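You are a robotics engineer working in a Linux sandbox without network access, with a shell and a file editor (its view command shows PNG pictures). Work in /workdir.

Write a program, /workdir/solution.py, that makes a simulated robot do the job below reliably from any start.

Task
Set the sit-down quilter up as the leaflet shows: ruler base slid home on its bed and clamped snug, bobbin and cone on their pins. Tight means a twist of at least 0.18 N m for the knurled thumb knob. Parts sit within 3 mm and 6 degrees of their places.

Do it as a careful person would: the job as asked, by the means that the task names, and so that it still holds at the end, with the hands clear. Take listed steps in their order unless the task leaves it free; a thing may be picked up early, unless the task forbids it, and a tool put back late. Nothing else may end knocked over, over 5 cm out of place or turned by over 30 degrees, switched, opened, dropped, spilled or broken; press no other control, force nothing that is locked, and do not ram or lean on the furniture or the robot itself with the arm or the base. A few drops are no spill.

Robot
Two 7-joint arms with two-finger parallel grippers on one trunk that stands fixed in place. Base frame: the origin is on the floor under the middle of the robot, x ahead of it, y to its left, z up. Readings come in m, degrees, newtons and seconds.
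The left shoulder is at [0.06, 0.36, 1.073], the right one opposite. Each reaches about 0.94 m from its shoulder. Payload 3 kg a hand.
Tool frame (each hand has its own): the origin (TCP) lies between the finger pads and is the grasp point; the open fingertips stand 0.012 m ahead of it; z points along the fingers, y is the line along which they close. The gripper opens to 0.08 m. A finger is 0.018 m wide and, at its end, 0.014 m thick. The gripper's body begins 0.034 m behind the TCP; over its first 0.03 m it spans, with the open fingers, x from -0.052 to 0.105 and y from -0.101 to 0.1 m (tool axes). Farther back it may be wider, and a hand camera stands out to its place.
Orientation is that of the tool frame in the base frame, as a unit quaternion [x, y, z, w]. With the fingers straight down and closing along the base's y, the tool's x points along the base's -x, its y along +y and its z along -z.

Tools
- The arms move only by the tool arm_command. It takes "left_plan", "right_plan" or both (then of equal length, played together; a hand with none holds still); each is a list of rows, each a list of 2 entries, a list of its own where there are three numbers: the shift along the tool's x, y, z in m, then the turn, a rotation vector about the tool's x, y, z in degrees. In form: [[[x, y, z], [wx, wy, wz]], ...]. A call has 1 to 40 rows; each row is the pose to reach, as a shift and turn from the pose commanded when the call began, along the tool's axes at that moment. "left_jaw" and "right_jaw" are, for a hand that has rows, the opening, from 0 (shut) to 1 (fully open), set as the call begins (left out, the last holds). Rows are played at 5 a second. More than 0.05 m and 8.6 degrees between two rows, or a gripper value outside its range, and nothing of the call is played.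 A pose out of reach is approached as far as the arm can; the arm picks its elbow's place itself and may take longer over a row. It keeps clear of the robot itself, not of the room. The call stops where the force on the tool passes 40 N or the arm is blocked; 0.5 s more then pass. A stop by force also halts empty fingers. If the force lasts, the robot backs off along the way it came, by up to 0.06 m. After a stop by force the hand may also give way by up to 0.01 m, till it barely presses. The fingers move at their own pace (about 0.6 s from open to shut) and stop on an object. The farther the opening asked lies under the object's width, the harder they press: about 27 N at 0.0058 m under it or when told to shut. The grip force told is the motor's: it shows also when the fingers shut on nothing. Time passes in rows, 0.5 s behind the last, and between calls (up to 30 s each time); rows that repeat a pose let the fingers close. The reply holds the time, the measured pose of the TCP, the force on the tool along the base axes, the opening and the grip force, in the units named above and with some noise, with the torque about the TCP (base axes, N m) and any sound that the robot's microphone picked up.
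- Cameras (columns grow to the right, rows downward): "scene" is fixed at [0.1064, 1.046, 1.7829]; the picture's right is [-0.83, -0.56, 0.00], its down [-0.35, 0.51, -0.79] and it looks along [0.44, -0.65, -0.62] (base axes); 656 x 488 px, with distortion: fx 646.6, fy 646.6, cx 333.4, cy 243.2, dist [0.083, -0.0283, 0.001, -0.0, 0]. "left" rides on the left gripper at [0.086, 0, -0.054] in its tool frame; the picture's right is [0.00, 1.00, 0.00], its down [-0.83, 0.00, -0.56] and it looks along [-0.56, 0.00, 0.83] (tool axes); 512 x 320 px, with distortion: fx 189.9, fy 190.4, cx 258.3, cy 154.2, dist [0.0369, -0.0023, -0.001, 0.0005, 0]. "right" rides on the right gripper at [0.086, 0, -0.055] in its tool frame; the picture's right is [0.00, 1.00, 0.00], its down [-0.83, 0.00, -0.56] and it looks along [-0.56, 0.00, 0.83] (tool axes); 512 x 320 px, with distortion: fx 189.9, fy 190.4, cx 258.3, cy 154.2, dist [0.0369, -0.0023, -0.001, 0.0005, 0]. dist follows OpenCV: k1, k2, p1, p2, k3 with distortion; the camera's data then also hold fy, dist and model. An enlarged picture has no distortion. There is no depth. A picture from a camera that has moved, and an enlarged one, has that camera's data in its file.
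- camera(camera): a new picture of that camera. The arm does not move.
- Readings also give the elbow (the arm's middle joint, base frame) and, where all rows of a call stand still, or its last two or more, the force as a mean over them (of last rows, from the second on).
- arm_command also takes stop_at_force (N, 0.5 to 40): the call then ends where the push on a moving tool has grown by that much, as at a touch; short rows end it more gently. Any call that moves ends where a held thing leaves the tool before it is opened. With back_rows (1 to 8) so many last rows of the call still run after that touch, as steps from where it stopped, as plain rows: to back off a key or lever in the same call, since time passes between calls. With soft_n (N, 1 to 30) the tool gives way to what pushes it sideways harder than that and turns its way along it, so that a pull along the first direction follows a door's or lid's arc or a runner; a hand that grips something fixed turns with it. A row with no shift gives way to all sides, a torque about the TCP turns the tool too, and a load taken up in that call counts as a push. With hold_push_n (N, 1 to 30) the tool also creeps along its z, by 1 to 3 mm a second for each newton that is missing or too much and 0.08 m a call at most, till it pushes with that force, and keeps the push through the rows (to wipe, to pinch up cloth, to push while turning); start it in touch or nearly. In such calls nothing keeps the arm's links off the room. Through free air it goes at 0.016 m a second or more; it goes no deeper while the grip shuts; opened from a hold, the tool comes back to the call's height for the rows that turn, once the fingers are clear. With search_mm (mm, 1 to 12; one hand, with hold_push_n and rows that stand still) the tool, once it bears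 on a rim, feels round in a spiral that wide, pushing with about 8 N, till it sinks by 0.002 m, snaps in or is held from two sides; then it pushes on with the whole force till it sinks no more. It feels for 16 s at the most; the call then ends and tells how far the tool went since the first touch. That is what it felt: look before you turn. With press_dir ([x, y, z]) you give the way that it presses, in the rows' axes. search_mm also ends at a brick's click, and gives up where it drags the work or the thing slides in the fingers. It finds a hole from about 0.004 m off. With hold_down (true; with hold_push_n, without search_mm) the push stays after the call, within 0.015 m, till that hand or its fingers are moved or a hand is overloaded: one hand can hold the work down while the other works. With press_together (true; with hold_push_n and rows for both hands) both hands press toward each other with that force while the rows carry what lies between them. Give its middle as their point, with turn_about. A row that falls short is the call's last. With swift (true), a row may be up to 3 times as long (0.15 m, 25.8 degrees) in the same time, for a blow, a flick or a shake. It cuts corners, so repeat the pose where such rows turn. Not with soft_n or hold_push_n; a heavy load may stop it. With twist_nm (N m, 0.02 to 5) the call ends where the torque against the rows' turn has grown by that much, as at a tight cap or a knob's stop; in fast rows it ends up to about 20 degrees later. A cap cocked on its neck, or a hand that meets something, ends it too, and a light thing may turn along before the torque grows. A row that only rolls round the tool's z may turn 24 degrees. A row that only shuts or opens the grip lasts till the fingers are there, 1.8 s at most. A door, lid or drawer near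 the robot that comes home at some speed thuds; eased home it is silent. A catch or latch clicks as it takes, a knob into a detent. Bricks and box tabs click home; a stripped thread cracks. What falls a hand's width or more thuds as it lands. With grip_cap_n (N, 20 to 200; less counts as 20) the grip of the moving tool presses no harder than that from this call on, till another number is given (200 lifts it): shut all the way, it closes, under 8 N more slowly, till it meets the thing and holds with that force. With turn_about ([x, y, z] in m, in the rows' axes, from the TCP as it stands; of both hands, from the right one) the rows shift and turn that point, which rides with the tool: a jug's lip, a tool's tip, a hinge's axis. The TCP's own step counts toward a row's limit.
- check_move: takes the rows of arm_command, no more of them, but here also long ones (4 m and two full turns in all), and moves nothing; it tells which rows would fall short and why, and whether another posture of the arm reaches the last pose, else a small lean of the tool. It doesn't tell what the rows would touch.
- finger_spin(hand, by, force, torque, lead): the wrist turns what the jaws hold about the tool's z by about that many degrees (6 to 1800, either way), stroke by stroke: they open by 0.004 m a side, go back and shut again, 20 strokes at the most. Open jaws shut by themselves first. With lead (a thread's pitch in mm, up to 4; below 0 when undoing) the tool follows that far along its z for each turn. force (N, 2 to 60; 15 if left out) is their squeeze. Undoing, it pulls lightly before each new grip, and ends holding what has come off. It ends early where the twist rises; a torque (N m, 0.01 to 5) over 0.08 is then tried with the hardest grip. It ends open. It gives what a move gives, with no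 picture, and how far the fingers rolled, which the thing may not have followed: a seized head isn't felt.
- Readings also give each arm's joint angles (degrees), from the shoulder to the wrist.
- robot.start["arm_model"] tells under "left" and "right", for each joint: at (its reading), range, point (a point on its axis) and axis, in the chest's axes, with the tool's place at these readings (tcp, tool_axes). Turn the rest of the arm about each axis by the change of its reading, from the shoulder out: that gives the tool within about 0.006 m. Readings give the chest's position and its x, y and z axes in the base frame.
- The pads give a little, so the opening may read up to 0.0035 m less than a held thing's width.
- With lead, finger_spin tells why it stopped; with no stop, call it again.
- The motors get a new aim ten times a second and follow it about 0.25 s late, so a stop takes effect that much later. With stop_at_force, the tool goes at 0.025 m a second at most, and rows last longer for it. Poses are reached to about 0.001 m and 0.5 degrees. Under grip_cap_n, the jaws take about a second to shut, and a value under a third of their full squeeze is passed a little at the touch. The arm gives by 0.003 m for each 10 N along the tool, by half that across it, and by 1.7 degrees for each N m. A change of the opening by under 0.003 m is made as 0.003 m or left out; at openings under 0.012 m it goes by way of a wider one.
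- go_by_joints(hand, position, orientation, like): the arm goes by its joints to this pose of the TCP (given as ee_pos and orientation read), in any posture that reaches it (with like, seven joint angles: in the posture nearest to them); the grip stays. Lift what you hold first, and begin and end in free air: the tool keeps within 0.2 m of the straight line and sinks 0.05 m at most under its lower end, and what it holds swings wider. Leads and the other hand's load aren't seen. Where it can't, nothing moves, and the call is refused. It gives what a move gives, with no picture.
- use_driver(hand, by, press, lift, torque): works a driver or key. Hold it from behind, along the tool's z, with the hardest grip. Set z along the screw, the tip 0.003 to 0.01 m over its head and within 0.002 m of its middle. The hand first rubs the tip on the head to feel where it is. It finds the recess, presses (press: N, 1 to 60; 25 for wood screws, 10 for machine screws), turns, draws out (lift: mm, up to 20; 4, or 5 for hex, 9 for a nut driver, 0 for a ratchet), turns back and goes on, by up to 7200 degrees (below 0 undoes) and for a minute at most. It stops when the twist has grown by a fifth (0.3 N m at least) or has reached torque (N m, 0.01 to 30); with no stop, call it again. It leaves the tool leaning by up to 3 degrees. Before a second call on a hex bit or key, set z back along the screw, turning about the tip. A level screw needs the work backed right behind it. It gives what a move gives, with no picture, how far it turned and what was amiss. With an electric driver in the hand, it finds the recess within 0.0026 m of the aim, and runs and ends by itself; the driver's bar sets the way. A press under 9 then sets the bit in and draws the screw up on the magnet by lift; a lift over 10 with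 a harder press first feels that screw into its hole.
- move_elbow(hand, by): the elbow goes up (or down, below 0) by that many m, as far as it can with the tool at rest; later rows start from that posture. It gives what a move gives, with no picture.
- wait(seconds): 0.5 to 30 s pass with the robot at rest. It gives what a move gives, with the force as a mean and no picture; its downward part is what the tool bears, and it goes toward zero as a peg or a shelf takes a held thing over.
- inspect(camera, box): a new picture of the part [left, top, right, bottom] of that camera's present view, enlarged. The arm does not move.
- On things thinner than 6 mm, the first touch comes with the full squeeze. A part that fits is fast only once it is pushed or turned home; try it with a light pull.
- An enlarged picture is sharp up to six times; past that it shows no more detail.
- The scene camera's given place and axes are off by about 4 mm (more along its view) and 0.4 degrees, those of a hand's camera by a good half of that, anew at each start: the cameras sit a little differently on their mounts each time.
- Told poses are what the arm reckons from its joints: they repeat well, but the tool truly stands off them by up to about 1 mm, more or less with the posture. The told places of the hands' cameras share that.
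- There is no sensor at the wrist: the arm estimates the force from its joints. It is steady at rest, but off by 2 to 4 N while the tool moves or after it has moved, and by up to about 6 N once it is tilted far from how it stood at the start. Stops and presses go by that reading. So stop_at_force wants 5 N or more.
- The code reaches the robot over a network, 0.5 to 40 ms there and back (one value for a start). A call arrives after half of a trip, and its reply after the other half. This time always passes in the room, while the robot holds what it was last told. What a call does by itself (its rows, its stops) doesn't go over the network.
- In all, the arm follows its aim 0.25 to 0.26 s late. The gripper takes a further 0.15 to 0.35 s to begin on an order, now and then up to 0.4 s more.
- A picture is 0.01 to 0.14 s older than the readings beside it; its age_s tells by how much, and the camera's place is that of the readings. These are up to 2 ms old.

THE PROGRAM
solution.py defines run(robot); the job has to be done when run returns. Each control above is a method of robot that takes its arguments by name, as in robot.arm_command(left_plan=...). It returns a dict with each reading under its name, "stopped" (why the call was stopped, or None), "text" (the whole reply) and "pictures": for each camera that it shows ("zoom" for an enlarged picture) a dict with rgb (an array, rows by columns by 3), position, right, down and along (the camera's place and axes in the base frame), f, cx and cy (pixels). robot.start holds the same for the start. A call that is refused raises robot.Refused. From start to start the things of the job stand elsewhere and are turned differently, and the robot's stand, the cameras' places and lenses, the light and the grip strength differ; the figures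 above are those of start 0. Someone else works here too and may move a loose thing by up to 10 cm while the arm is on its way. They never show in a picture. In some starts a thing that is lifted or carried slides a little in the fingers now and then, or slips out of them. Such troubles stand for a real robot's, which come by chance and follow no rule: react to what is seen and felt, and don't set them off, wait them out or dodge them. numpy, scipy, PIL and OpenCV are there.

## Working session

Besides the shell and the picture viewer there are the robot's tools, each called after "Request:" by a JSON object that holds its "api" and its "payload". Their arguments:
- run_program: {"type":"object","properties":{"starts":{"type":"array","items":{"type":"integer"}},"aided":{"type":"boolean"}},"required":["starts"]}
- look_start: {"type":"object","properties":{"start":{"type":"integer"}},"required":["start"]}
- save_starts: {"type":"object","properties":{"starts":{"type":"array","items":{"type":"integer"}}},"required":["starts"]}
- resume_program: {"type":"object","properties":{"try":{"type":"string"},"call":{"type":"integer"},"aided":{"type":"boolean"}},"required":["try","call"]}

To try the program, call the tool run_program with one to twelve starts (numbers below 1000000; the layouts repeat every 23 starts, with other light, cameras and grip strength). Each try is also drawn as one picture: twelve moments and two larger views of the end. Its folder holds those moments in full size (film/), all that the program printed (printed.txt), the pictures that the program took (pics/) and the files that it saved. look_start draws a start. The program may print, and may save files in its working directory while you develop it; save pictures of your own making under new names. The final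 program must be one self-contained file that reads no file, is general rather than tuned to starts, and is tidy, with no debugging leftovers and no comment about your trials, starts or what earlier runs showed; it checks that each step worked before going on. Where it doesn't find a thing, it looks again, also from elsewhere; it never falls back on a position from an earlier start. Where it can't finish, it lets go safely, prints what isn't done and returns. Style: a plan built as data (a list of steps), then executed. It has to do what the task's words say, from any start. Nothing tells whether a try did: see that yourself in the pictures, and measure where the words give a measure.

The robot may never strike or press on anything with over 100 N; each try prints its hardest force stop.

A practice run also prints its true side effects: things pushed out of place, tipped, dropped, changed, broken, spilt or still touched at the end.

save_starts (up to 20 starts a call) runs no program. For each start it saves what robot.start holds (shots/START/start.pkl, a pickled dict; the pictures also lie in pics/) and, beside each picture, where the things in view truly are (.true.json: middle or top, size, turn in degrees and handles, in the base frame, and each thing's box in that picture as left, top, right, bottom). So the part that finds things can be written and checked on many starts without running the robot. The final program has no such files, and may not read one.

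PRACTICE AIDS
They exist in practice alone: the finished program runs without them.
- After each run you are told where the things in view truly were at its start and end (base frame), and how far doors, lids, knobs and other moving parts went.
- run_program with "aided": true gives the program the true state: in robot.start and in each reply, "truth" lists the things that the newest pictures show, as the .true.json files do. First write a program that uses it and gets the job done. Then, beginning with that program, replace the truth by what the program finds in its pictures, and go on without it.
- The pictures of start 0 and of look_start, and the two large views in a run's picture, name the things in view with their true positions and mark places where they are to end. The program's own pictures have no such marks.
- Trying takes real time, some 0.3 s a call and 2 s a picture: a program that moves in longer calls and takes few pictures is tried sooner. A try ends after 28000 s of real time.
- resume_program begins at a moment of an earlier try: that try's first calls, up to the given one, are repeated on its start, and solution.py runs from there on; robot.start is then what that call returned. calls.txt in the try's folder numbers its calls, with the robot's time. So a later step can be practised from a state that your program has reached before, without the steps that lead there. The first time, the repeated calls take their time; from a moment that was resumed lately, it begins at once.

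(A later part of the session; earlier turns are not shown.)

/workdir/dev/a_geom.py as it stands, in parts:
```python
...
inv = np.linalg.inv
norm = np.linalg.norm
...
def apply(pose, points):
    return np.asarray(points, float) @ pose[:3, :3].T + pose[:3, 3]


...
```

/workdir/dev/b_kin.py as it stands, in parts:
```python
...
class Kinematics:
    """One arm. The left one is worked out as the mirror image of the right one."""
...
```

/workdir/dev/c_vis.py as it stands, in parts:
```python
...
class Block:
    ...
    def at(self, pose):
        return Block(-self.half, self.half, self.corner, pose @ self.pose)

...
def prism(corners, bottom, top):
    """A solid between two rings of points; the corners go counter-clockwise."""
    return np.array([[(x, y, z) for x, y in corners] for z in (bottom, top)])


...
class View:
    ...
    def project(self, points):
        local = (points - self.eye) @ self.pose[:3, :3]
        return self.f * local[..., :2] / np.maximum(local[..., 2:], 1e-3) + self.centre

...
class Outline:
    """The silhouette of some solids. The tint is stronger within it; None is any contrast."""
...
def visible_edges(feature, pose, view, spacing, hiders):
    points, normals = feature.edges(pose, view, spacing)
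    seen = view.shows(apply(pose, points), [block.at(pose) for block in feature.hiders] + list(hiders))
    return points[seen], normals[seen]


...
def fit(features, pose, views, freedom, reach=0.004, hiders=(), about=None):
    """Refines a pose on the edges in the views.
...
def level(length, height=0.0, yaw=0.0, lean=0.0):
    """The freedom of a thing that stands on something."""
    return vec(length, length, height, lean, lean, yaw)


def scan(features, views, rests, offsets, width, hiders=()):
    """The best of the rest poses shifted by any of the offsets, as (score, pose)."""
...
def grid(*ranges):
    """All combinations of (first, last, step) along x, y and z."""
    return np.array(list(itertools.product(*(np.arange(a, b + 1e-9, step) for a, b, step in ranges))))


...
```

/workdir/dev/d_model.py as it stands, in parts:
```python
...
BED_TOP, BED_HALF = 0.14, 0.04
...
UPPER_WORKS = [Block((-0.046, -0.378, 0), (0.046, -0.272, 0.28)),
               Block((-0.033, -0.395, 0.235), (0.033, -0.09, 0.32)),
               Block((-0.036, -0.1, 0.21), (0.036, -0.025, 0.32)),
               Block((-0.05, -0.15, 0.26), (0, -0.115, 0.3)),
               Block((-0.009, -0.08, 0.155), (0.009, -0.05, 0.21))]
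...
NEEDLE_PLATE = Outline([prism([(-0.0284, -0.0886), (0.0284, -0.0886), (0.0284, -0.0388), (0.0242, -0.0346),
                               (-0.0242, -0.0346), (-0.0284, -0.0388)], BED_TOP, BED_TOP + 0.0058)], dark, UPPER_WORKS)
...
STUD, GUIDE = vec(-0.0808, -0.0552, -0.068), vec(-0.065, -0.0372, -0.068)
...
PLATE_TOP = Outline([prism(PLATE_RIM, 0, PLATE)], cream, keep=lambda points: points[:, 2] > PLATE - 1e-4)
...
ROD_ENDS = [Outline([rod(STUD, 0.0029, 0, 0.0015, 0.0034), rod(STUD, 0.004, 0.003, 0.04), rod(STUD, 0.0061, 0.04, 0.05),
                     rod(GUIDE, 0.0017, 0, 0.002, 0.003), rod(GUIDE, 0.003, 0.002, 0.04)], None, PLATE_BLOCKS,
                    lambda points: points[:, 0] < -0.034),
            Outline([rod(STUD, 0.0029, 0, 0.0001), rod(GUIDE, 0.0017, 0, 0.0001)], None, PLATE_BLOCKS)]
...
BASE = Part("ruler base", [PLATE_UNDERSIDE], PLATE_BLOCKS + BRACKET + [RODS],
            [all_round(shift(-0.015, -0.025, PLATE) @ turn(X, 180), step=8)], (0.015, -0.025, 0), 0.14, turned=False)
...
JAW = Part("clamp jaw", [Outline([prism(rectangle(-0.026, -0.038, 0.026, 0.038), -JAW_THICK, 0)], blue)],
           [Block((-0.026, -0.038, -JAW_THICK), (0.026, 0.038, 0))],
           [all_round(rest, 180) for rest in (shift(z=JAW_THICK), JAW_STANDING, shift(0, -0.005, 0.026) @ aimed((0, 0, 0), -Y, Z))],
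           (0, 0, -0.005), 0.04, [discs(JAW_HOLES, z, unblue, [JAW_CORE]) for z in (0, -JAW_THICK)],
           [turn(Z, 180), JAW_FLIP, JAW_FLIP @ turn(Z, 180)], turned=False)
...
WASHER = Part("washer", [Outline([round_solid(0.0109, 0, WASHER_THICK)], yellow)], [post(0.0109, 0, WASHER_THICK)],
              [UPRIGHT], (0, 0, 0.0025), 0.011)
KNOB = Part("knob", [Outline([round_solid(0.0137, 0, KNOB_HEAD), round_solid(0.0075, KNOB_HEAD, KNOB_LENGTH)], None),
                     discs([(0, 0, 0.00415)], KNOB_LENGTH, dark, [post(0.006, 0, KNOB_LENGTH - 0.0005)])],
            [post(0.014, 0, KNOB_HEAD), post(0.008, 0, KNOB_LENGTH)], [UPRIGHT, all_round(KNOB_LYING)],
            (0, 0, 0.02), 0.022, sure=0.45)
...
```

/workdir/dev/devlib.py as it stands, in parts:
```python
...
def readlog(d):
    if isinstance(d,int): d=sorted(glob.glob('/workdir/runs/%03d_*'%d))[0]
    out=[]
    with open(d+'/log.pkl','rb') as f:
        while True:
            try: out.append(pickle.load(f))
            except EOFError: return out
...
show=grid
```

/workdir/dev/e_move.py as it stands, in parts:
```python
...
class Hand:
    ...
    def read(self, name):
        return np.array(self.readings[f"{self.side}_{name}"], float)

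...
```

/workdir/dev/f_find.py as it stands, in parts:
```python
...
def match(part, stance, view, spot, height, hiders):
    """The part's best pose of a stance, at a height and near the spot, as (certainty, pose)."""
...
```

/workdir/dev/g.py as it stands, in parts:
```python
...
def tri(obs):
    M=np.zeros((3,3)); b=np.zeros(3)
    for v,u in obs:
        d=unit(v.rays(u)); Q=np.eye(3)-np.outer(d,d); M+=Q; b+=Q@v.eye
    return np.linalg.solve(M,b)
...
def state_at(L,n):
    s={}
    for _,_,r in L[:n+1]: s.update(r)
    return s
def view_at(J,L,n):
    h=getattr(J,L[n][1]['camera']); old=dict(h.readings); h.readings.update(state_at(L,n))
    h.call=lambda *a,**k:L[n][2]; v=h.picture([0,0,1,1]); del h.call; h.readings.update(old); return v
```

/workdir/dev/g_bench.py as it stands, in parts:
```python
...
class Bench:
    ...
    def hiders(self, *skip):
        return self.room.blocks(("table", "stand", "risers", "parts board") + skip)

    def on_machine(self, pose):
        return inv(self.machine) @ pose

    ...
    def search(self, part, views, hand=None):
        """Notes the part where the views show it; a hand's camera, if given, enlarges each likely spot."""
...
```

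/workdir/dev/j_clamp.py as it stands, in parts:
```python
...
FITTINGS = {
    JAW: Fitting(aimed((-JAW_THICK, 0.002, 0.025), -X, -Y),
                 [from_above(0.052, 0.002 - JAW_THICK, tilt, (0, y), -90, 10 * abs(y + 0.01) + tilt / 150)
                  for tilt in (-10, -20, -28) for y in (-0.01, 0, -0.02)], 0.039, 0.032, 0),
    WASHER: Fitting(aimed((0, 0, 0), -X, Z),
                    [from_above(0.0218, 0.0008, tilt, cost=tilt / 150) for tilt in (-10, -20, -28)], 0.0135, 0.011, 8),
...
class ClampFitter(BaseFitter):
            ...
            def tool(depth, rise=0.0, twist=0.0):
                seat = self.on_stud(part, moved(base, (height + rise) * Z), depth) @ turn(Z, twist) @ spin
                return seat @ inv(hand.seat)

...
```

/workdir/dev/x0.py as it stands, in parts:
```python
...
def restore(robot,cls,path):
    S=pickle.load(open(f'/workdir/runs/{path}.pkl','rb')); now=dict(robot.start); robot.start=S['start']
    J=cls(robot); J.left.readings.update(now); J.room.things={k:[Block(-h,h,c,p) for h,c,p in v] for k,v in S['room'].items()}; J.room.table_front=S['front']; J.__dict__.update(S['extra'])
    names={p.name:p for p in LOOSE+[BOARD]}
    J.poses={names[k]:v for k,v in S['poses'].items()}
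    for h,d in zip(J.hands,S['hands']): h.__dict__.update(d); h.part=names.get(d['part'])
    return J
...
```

View /workdir/pics/a.png

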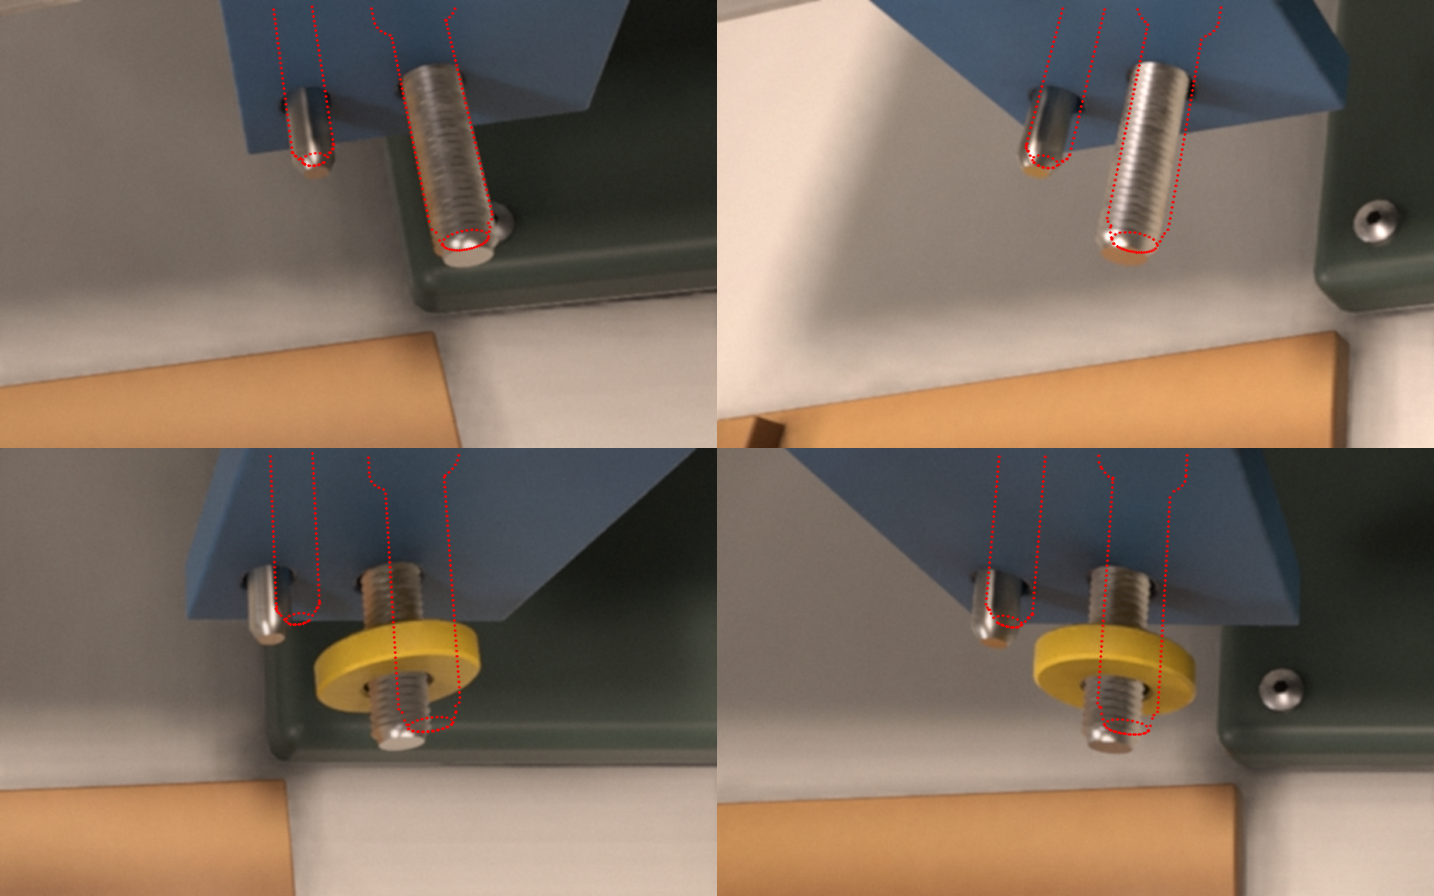

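```bash
cd /workdir/dev && cat > t60.py <<'E'
from g import *
np.set_printoptions(precision=2,suppress=True)
L=D.readlog('/workdir/runs/046_start10')
J=restore(types.SimpleNamespace(start=state_at(L,374)),Job,'046_start10/step5')
B=J.poses[BASE]; pts=apply(B,[STUD,GUIDE])
vs=[view_at(J,L,n) for n in (409,412)]; v2=[view_at(J,L,n) for n in (624,627)]; v0=[view_at(J,L,n) for n in (342,345)]
k=1.4
for name,obs in (('washer stud',[(vs[0],(468/k,257/k)),(vs[1],((1126-717)/k,255/k))]),('washer guide',[(vs[0],(317/k,171/k)),(vs[1],((1035-717)/k,171/k))]),
   ('knob stud',[(v2[0],(402/k,(744-448)/k)),(v2[1],((1110-717)/k,(746-448)/k))]),('knob guide',[(v2[0],(270/k,(639-448)/k)),(v2[1],((995-717)/k,(642-448)/k))]),
   ('jaw stud',[(v0[0],(814-512,181)),(v0[1],(1310-1024,190))]),('jaw guide',[(v0[0],(719-512,134)),(v0[1],(1245-1024,130))])):
    p=tri(obs); print(name,(p-pts[int('guide' in name)])*1000)
E
python3 t60.py; grep -E "^\[(34[0-9]|62[0-9])\]" ../runs/046_start10/trace.txt | cut -c1-140
```

```text
washer stud [-0.14 -3.64  1.81]
washer guide [-0.25 -3.96  2.44]
knob stud [ 0.49 -0.83 -1.24]
knob guide [ 0.83 -0.63 -1.92]
jaw stud [0.26 0.11 0.42]
jaw guide [ 0.65 -0.36 -0.1 ]
[341] arm l7 t549 [0.5779,0.1032,0.8432] F[3.51,-2.17,1.67] M[-0.16,0.45,0.1] g0.0515/22.7 q[21,29,14,136,-144,72,-15]  
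[343] arm l7 t551 [0.6661,0.0716,0.8268] F[2.98,-0.53,0.34] M[-0.09,0.31,0.13] g0.0515/23.1 q[20,40,12,118,-146,64,-20]  
[344] arm l5 t553 [0.6517,0.0215,0.8296] F[3.03,-0.01,1.15] M[-0.11,0.45,0.12] g0.0515/22.6 q[24,42,14,115,-141,66,-23]  
[346] arm l5 t554 [0.6663,0.0714,0.8273] F[3.43,-0.98,0.49] M[-0.16,0.34,0.08] g0.0515/22.9 q[20,40,13,118,-146,65,-20]  
[348] arm l4 t556 [0.6745,0.0714,0.8275] F[3.05,-1.07,1.17] M[-0.17,0.5,0.19] g0.0515/22.7 q[20,41,12,116,-147,66,-20]  
[349] arm l6 t558 [0.6771,0.0721,0.8273] F[3.08,-2.16,1.6] M[-0.1,0.32,0.2] g0.0515/23.3 q[20,42,12,116,-147,66,-20] {'stop_at_force': 8} 
[620] go_ l0 t914 [0.6439,0.0702,0.8161] F[2.9,0.0,-1.6] M[-0.04,0.27,-0.07] g0.0269/22.8 q[-26,56,57,116,-124,49,-70]  
[621] arm l3 t915 [0.6438,0.0699,0.816] F[2.74,-0.4,-1.69] M[-0.01,0.25,-0.04] g0.0269/22.9 q[-26,56,57,116,-124,49,-70]  
[623] arm l5 t916 [0.6338,0.1195,0.8276] F[2.79,-1.7,-0.55] M[0.18,0.31,-0.09] g0.0269/23.1 q[-33,51,58,122,-125,46,-69]  
[625] arm l5 t918 [0.6441,0.0696,0.8155] F[2.89,-0.49,-0.57] M[0.04,0.29,-0.01] g0.0269/22.6 q[-26,56,57,116,-124,50,-70]  
[626] arm l5 t920 [0.6335,0.0195,0.8272] F[2.53,0.16,-1.35] M[-0.25,0.37,0.15] g0.0269/23.2 q[-21,58,59,113,-120,54,-71]  
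[628] arm l5 t921 [0.6435,0.0693,0.8167] F[2.46,-2.48,-0.61] M[0.18,0.3,0.21] g0.0269/22.9 q[-26,56,57,116,-124,50,-71]  
```

```bash
cd /workdir/dev && cat > t61.py <<'E'
from g import *
import re,time
np.set_printoptions(precision=1,suppress=True)
def pinpoint(features, pose, views, hiders):
    starts = [scan(features, views, [pose], grid((-0.006, 0.006, 0.0006), (-0.006, 0.006, 0.0006), (z, z + 0.001, 0.0005)), 0.0005, hiders)[1]
              for z in np.arange(-0.005, 0.0041, 0.0015)]
    return [fit(features, start, views, level(0.001, 0.001, 0.2), 0.001, hiders) for start in starts]
if __name__=='__main__':
  ims=[]
  for run in sys.argv[1:]:
    L=D.readlog('/workdir/runs/'+run); T=open(f'/workdir/runs/{run}/trace.txt').read().split('\n')
    n=0; step=None
    for line in T:
        m=re.match(r'\[(\d+)\]',line)
        if m: n=int(m.group(1))
        m=re.match(r'SAVED step(\d+) at call (\d+)',line)
        if m: step=int(m.group(1)); J=restore(types.SimpleNamespace(start=state_at(L,int(m.group(2)))),Job,f'{run}/step{step}'); cnt=0
        if line.startswith('  sight') and step in (4,5,6):
            cnt+=1
            if cnt>5: continue
            idx=[i for i in range(n-4,n+1) if L[i][0]=='inspect'][-int(line.split()[1]):]
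            vs=[view_at(J,L,i) for i in idx]; B=J.poses[BASE]; part=[JAW,WASHER,KNOB][step-4]
            hid=[b.at(J.poses[p]) for p in [JAW,WASHER][:step-4] for b in p.blocks]
            if step==4:
                for v in vs: v.hiders+=[b.at(v.tool@inv(FITTINGS[JAW].grips[0].pose)) for b in JAW.blocks]
            t=time.time(); R=pinpoint(ROD_ENDS,B,vs,hid); R.sort(key=lambda r:-r[1]); d=[(apply(s,STUD)-apply(B,STUD))*1000 for s,_ in R]
            alt=[(round(R[i][1],2),d[i]) for i in range(len(R)) if norm(d[i]-d[0])>1][:1]
            print(run,step,idx,line.split(']')[0][8:],'->',round(R[0][1],2),d[0],alt,round(time.time()-t,1))
E
python3 t61.py 046_start10 046_start0 046_start2
```

```text
046_start10 4 [342, 345] 2 0.76 [ 0.4  0.3 -0.5 -> 0.75 [ 0.5  0.4 -0.6] [(np.float32(0.45), array([ 4.9, -0.3, -3.8]))] 2.0
046_start10 5 [409, 412] 2 0.57 [ 2.2 -3.8  0.7 -> 0.72 [-0.1 -3.6  2.2] [(np.float32(0.71), array([ 2.2, -3.6,  2.3]))] 1.9
046_start10 5 [427, 430] 2 0.52 [ 0.5 -0.2  0.2 -> 0.83 [ 0.  -3.9  2.3] [(np.float32(0.55), array([ 2.6, -0.6, -1.8]))] 1.9
046_start10 5 [444, 447] 2 0.7 [0.2 0.3 1.  -> 0.79 [ 0.3 -3.8  1.9] [(np.float32(0.51), array([ 3. , -0.5, -2.6]))] 1.8
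046_start10 5 [464, 467] 2 0.64 [-0.8 -0.1  0.8 -> 0.82 [-0.3 -3.9  2.7] [(np.float32(0.55), array([ 0.6, -4.2,  0.4]))] 1.9
046_start10 5 [482, 485] 2 0.7 [ 0.4  0.1 -0.4 -> 0.85 [-0.1 -3.7  2.2] [(np.float32(0.58), array([ 2.6, -0.4, -2.1]))] 1.9
046_start10 6 [624, 627] 2 0.41 [-1.1  0.6  0.8 -> 0.84 [-2.   3.1 -3.8] [(np.float32(0.59), array([-2.4,  2.6, -2.7]))] 1.8
046_start10 6 [643, 646] 2 0.39 [0.  0.2 0.5 -> 0.82 [-2.1  3.2 -3.7] [(np.float32(0.55), array([-2.5,  3.8, -2.2]))] 1.7
046_start10 6 [660, 663] 2 0.33 [-0.1 -0.1  0.2 -> 0.74 [-2.1  3.1 -3.6] [(np.float32(0.54), array([-2.8,  2.5, -2.4]))] 1.8
046_start10 6 [677, 680] 2 0.37 [-0.1 -0.1  0.1 -> 0.8 [-2.2  3.1 -3.6] [(np.float32(0.55), array([-2.7,  2.5, -2.4]))] 1.6
046_start10 6 [698, 701] 2 0.38 [-0.2  0.1  0.2 -> 0.85 [-2.2  3.1 -3.3] [(np.float32(0.49), array([-3. ,  2. , -0.8]))] 1.7
046_start0 4 [195, 198] 2 0.86 [ 0.9  1.5 -0.1 -> 0.86 [ 0.8  1.5 -0.1] [(np.float32(0.83), array([-0.1,  1.5,  0.7]))] 1.8
046_start0 5 [260, 263] 2 0.94 [ 0.2 -0.3 -0.  -> 0.95 [ 0.2 -0.3  0. ] [(np.float32(0.77), array([ 2.8, -0.3, -0.1]))] 1.7
046_start0 6 [309, 312] 2 0.96 [0.1 0.3 0.4 -> 0.95 [0.1 0.3 0.4] [(np.float32(0.69), array([ 2.4,  1. , -1.1]))] 1.8
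046_start2 4 [236, 239] 2 0.9 [-0.4  0.1  0.1 -> 0.89 [-0.4  0.1  0.1] [(np.float32(0.58), array([-2.1, -0.4,  2.3]))] 2.0
046_start2 5 [299, 302] 2 0.82 [ 0.7  0.6 -0.5 -> 0.83 [ 0.7  0.6 -0.5] [(np.float32(0.66), array([ 1.4, -0.5,  0.7]))] 1.8
046_start2 6 [357, 360] 2 0.89 [-0.6 -0.5 -0.1 -> 0.89 [-0.6 -0.6 -0.1] [(np.float32(0.73), array([ 1.3, -0.6, -0.1]))] 1.7
```

```bash
cd /workdir/dev && cat > t62.py <<'E'
from g import *
np.set_printoptions(precision=1,suppress=True)
for run in sys.argv[1:]:
    L=D.readlog('/workdir/runs/'+run); st=L[0][2]; K={s:Kinematics(st,s) for s in('left','right')}; s={}; out=[]
    for i,(n,k,r) in enumerate(L):
        if n=='go_by_joints':
            h=k['hand']
            if s[h+'_grasp_force']>15 and s[h+'_finger_gap']>0.003:
                a,b=np.array(s[h+'_joint angles']),np.array(k['like']); T=K[h].tool(np.array([a,(a+b)/2,b]))
                d=T[1,:3,3]-(T[0,:3,3]+T[2,:3,3])/2; out.append((i,round(norm(d)*1000),round(d[2]*1000),round(r['t']-s['t'],1)))
        s.update(r)
    print(run,len(out),'hops; time',sum(o[3] for o in out),[o[:3] for o in out if o[1]>3])
E
python3 t62.py 046_start10 046_start0 046_start2; cat sim.py | head -90
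```

```text
046_start10 129 hops; time 136.8 [(246, 4, -4), (247, 4, -3), (249, 6, -5), (266, 6, -6), (336, 4, -3), (392, 6, -4), (824, 4, -3), (825, 8, -7), (826, 6, -5)]
046_start0 79 hops; time 83.2 [(30, 5, -5), (31, 7, -6), (34, 6, -5), (86, 4, -4), (87, 4, -3), (88, 6, -5), (104, 4, -3), (108, 4, -4), (186, 5, -4), (187, 7, -7)]
046_start2 130 hops; time 139.20000000000002 [(29, 4, -4), (30, 4, -4), (33, 4, -1), (34, 4, -1), (35, 4, 0), (57, 10, -10), (151, 5, -4), (164, 8, -7), (165, 5, -3), (167, 7, -6), (225, 8, -6), (293, 4, 2), (294, 5, 3)]
"""offline kinematic dry run: python3 sim.py 0 1 r5 ..."""
exec(open('/workdir/dev/g.py').read())
import time,io,contextlib,traceback
SURVEY=pickle.load(open('/workdir/dev/survey.pkl','rb'))
class Fake:
    class Refused(Exception): pass
    def __init__(s,start): s.start=start; s.r=dict(start); s.n=0; s.grasping=True; s.width={}; s.cmd={}; s.worst=[]; s.hops=0; s.hs=[]
    def put(s,h,q,gap=None):
        P=s.J.__dict__[h].kin.tool(q)[0]
        s.r.update({h+'_ee_pos':P[:3,3],h+'_orientation':Rotation.from_matrix(P[:3,:3]).as_quat(),h+'_joint angles':q,h+'_mean force':[0,0,0]})
    def arm_command(s,**k):
        s.n+=1; h='left' if 'left_plan' in k else 'right'; H=s.J.__dict__[h]; A=H.aim
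        poses=[A@shift(*r[0])@turn(r[1],1) for r in k[h+'_plan']]
        q=H.kin.follow(H.joints,poses+poses[-1:])[0]
        if H.kin.margin(q).min()<0: s.worst.append(('LIMIT',s.step,round(H.kin.margin(q).min(),1)))
        s.put(h,q[-1])
        if h+'_jaw' in k: s.r[h+'_finger_gap']=k[h+'_jaw']*0.08 or s.width.get(h,0)*(k.get('stop_at_force') is None and len(poses)==6 and s.grasping)
        return dict(s.r,stopped='twist' if 'twist_nm' in k else None)
    def go_by_joints(s,hand,like,**k):
        s.n+=1; H=s.J.__dict__[hand]; q=np.linspace(H.joints,like,12); s.hops+=1
        if H.part:
            T=H.kin.tool(q); s.hs[-1].append(placed(T@H.seat,H.part.corners)[...,2].min(1).mean()-TABLE)
        room=H.transit_room(q) if not H.part else np.minimum(np.minimum(H.arm_room(q),H.room.hand_room(T,H.gap)),H.room.clearance(placed(T@H.seat,H.part.corners),0))
        if room.min()<0.003: s.worst.append(('NEAR',s.step,H.part and H.part.name,round(room.min()*1000)))
        s.put(hand,np.array(like)); return dict(s.r,stopped=None)
class Dry(Job):
    def close_in(s,hand,part,grip,lead): return True
    def check_hold(s,hand): pass
    def confirm(s,*a): pass
    def look_again(s,*a): pass
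    def find(s,part): s.note(part,s.poses[part])
    def grasp(s,hand,part,grip): hand.robot.width[hand.side]=grip.width; hand.robot.hs.append([]); hand.robot.picks.append(part.name[-4:]+hand.side[0].upper()); return Job.grasp(s,hand,part,grip)
    def square_jaw(s): return True
Hand.look=lambda *a: types.SimpleNamespace(hiders=[])
def fit(f,pose,*a,**k): return pose,1.0
def layout(key):
    rnd=key.startswith('r'); rng=np.random.default_rng(int(key.lstrip('r'))); s=int(key.lstrip('r'))%12
    S=SURVEY[s]; T=S['T']; M=on_plane(*S['M'][:2,3],TABLE,yaw_of(S['M']))
    c=lambda k:np.array(T[k]['centre']); jy=T['jaw']['yaw']
    P={BASE:shift(*c('base')[:2],TABLE)@turn(Z,T['base']['yaw']-90)@BASE.stances[0][0],JAW:on_plane(*c('jaw')[:2],TABLE+0.026,jy),WASHER:shift(*c('washer')[:2],TABLE+0.016),
       KNOB:shift(*c('knob')[:2],TABLE+0.008),BOBBIN:shift(*c('bobbin')[:2],TABLE),CONE:shift(*c('cone')[:2],TABLE),BOARD:on_plane(*c('jaw')[:2],TABLE,jy)}
    if rnd:
        M2=on_plane(rng.choice([.78,.78,.83,.88]),rng.choice([0,.056,.107,.157,.208,.26,.309]),TABLE)
        P={k:M2@inv(M)@v for k,v in P.items()}; M=M2
    return s,M,P,(rng if rnd else None)
def make(key):
    s,M,P,rng=layout(key)
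    R=Fake(pickle.load(open(f'/workdir/shots/{s}/start.pkl','rb'))); J=Dry(R); R.J=J; R.picks=[]
    J.place_machine(M); J.table_front=TABLE_FRONT; J.room.table_front=M[0,3]+TABLE_FRONT
    J.room.things['leaflet']=[LEAFLET.at(M@SURVEY[s]['leaflet'])]
    for p in (CONE,BOBBIN) if rng else (): del P[p]
    for p,v in P.items(): J.note(p,v)
    B=P[BOARD]
    J.note(BOARD,B); J.room.things['risers']=[b.at(B) for b in RISERS]
    for p in (CONE,BOBBIN) if rng else ():
        while True:
            x=apply(M,(rng.uniform(-.235,.1),rng.uniform(-.56,.1 if p is BOBBIN else -.13),0))
            if J.room.clearance(x[None,None]+np.array([0.01,0.1 if p is BOBBIN else 0.25,0.1])[:,None]*Z,0,('table',))[0]>p.radius+0.015: break
        J.note(p,shift(*x))
    for h in J.hands: R.put(h.side,h.joints)
    return R,J
if __name__=='__main__':
  for key in sys.argv[1:]:
    R,J=make(key); t=time.time(); out=io.StringIO(); res='ok'
    where='M(%.2f,%.2f) '%tuple(J.machine[:2,3])+' '.join('%s(%d,%d)'%(p.name[:3],*J.on_machine(J.poses[p])[:2,3]*1000) for p in (BOBBIN,CONE))
    with contextlib.redirect_stdout(out):
        for n,(name,*step) in enumerate(PLAN):
            if n==0: continue
            R.step=n; print('STEP',name)
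            try: step[0](J,*step[1:])
            except Trouble as e: res=f'FAIL {n} {e}'; break
            except Exception: res=traceback.format_exc(); break
    open(f'/tmp/sim_{key}.txt','w').write(out.getvalue())
    print(key,where,res,'%ds'%(time.time()-t),'calls',R.n,' '.join('%s:%dx%d'%(p.strip(),len(h),1000*np.mean(h or [0])) for p,h in zip(R.picks,R.hs)),R.worst[:4] or '',flush=True)
```

```bash
cd /workdir/dev && cat > t63.py <<'E'
from g import *
import re
np.set_printoptions(precision=1,suppress=True)
rim=NEEDLE_PLATE.solids[0][0][:,:2]
TOP=Outline([prism(rim,BED_TOP+0.0057,BED_TOP+0.0058)],dark,UPPER_WORKS)
ims=[]
for run in sys.argv[1:]:
    L=D.readlog('/workdir/runs/'+run); T=open(f'/workdir/runs/{run}/trace.txt').read()
    n=int(re.search(r'SAVED step4 at call (\d+)',T).group(1)); J=restore(types.SimpleNamespace(start=state_at(L,n)),Job,f'{run}/step4')
    vs=[view_at(J,L,i) for i in (n-1,n)]
    m,sh=fit([TOP],J.machine,vs,level(0.004),0.005); b,sb=fit([PLATE_TOP],J.poses[BASE],vs,level(0.004,0,1),0.008,J.hiders(BASE.name))
    print(run,round(sh,2),J.on_machine(m)[:3,3]*1000,round(sb,2),(inv(m)@b)[:3,3]*1000)
    v=vs[1]; im=v.rgb.astype(np.uint8).copy()
    for f,p,c in ((TOP,m,(255,0,0)),(PLATE_TOP,b,(0,0,255))):
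        q,_=visible_edges(f,p,v,6,J.hiders(BASE.name) if f is PLATE_TOP else ())
        for u in v.project(apply(p,q)): cv2.circle(im,tuple(np.round(u*8).astype(int)),6,c,-1,cv2.LINE_AA,3)
    ims.append(im)
D.show(ims[:3],3)
E
python3 t63.py 046_start10 046_start0 046_start2 038_start1 038_start4 2>&1 | tail -12
```

```text
046_start10 0.81 [-1.  -0.3 -0. ] 0.94 [  0.4 -34.6 140. ]
046_start0 0.81 [-0.6 -0.3  0. ] 0.95 [  0.6 -35.2 140. ]
046_start2 0.81 [-0.5 -0.2  0. ] 0.91 [  0.4 -34.9 140. ]
038_start1 0.82 [-0.8 -0.2  0. ] 0.96 [  0.4 -34.7 140. ]
038_start4 0.9 [-0.3 -0.3  0. ] 0.95 [  0.5 -35.5 140. ]
```

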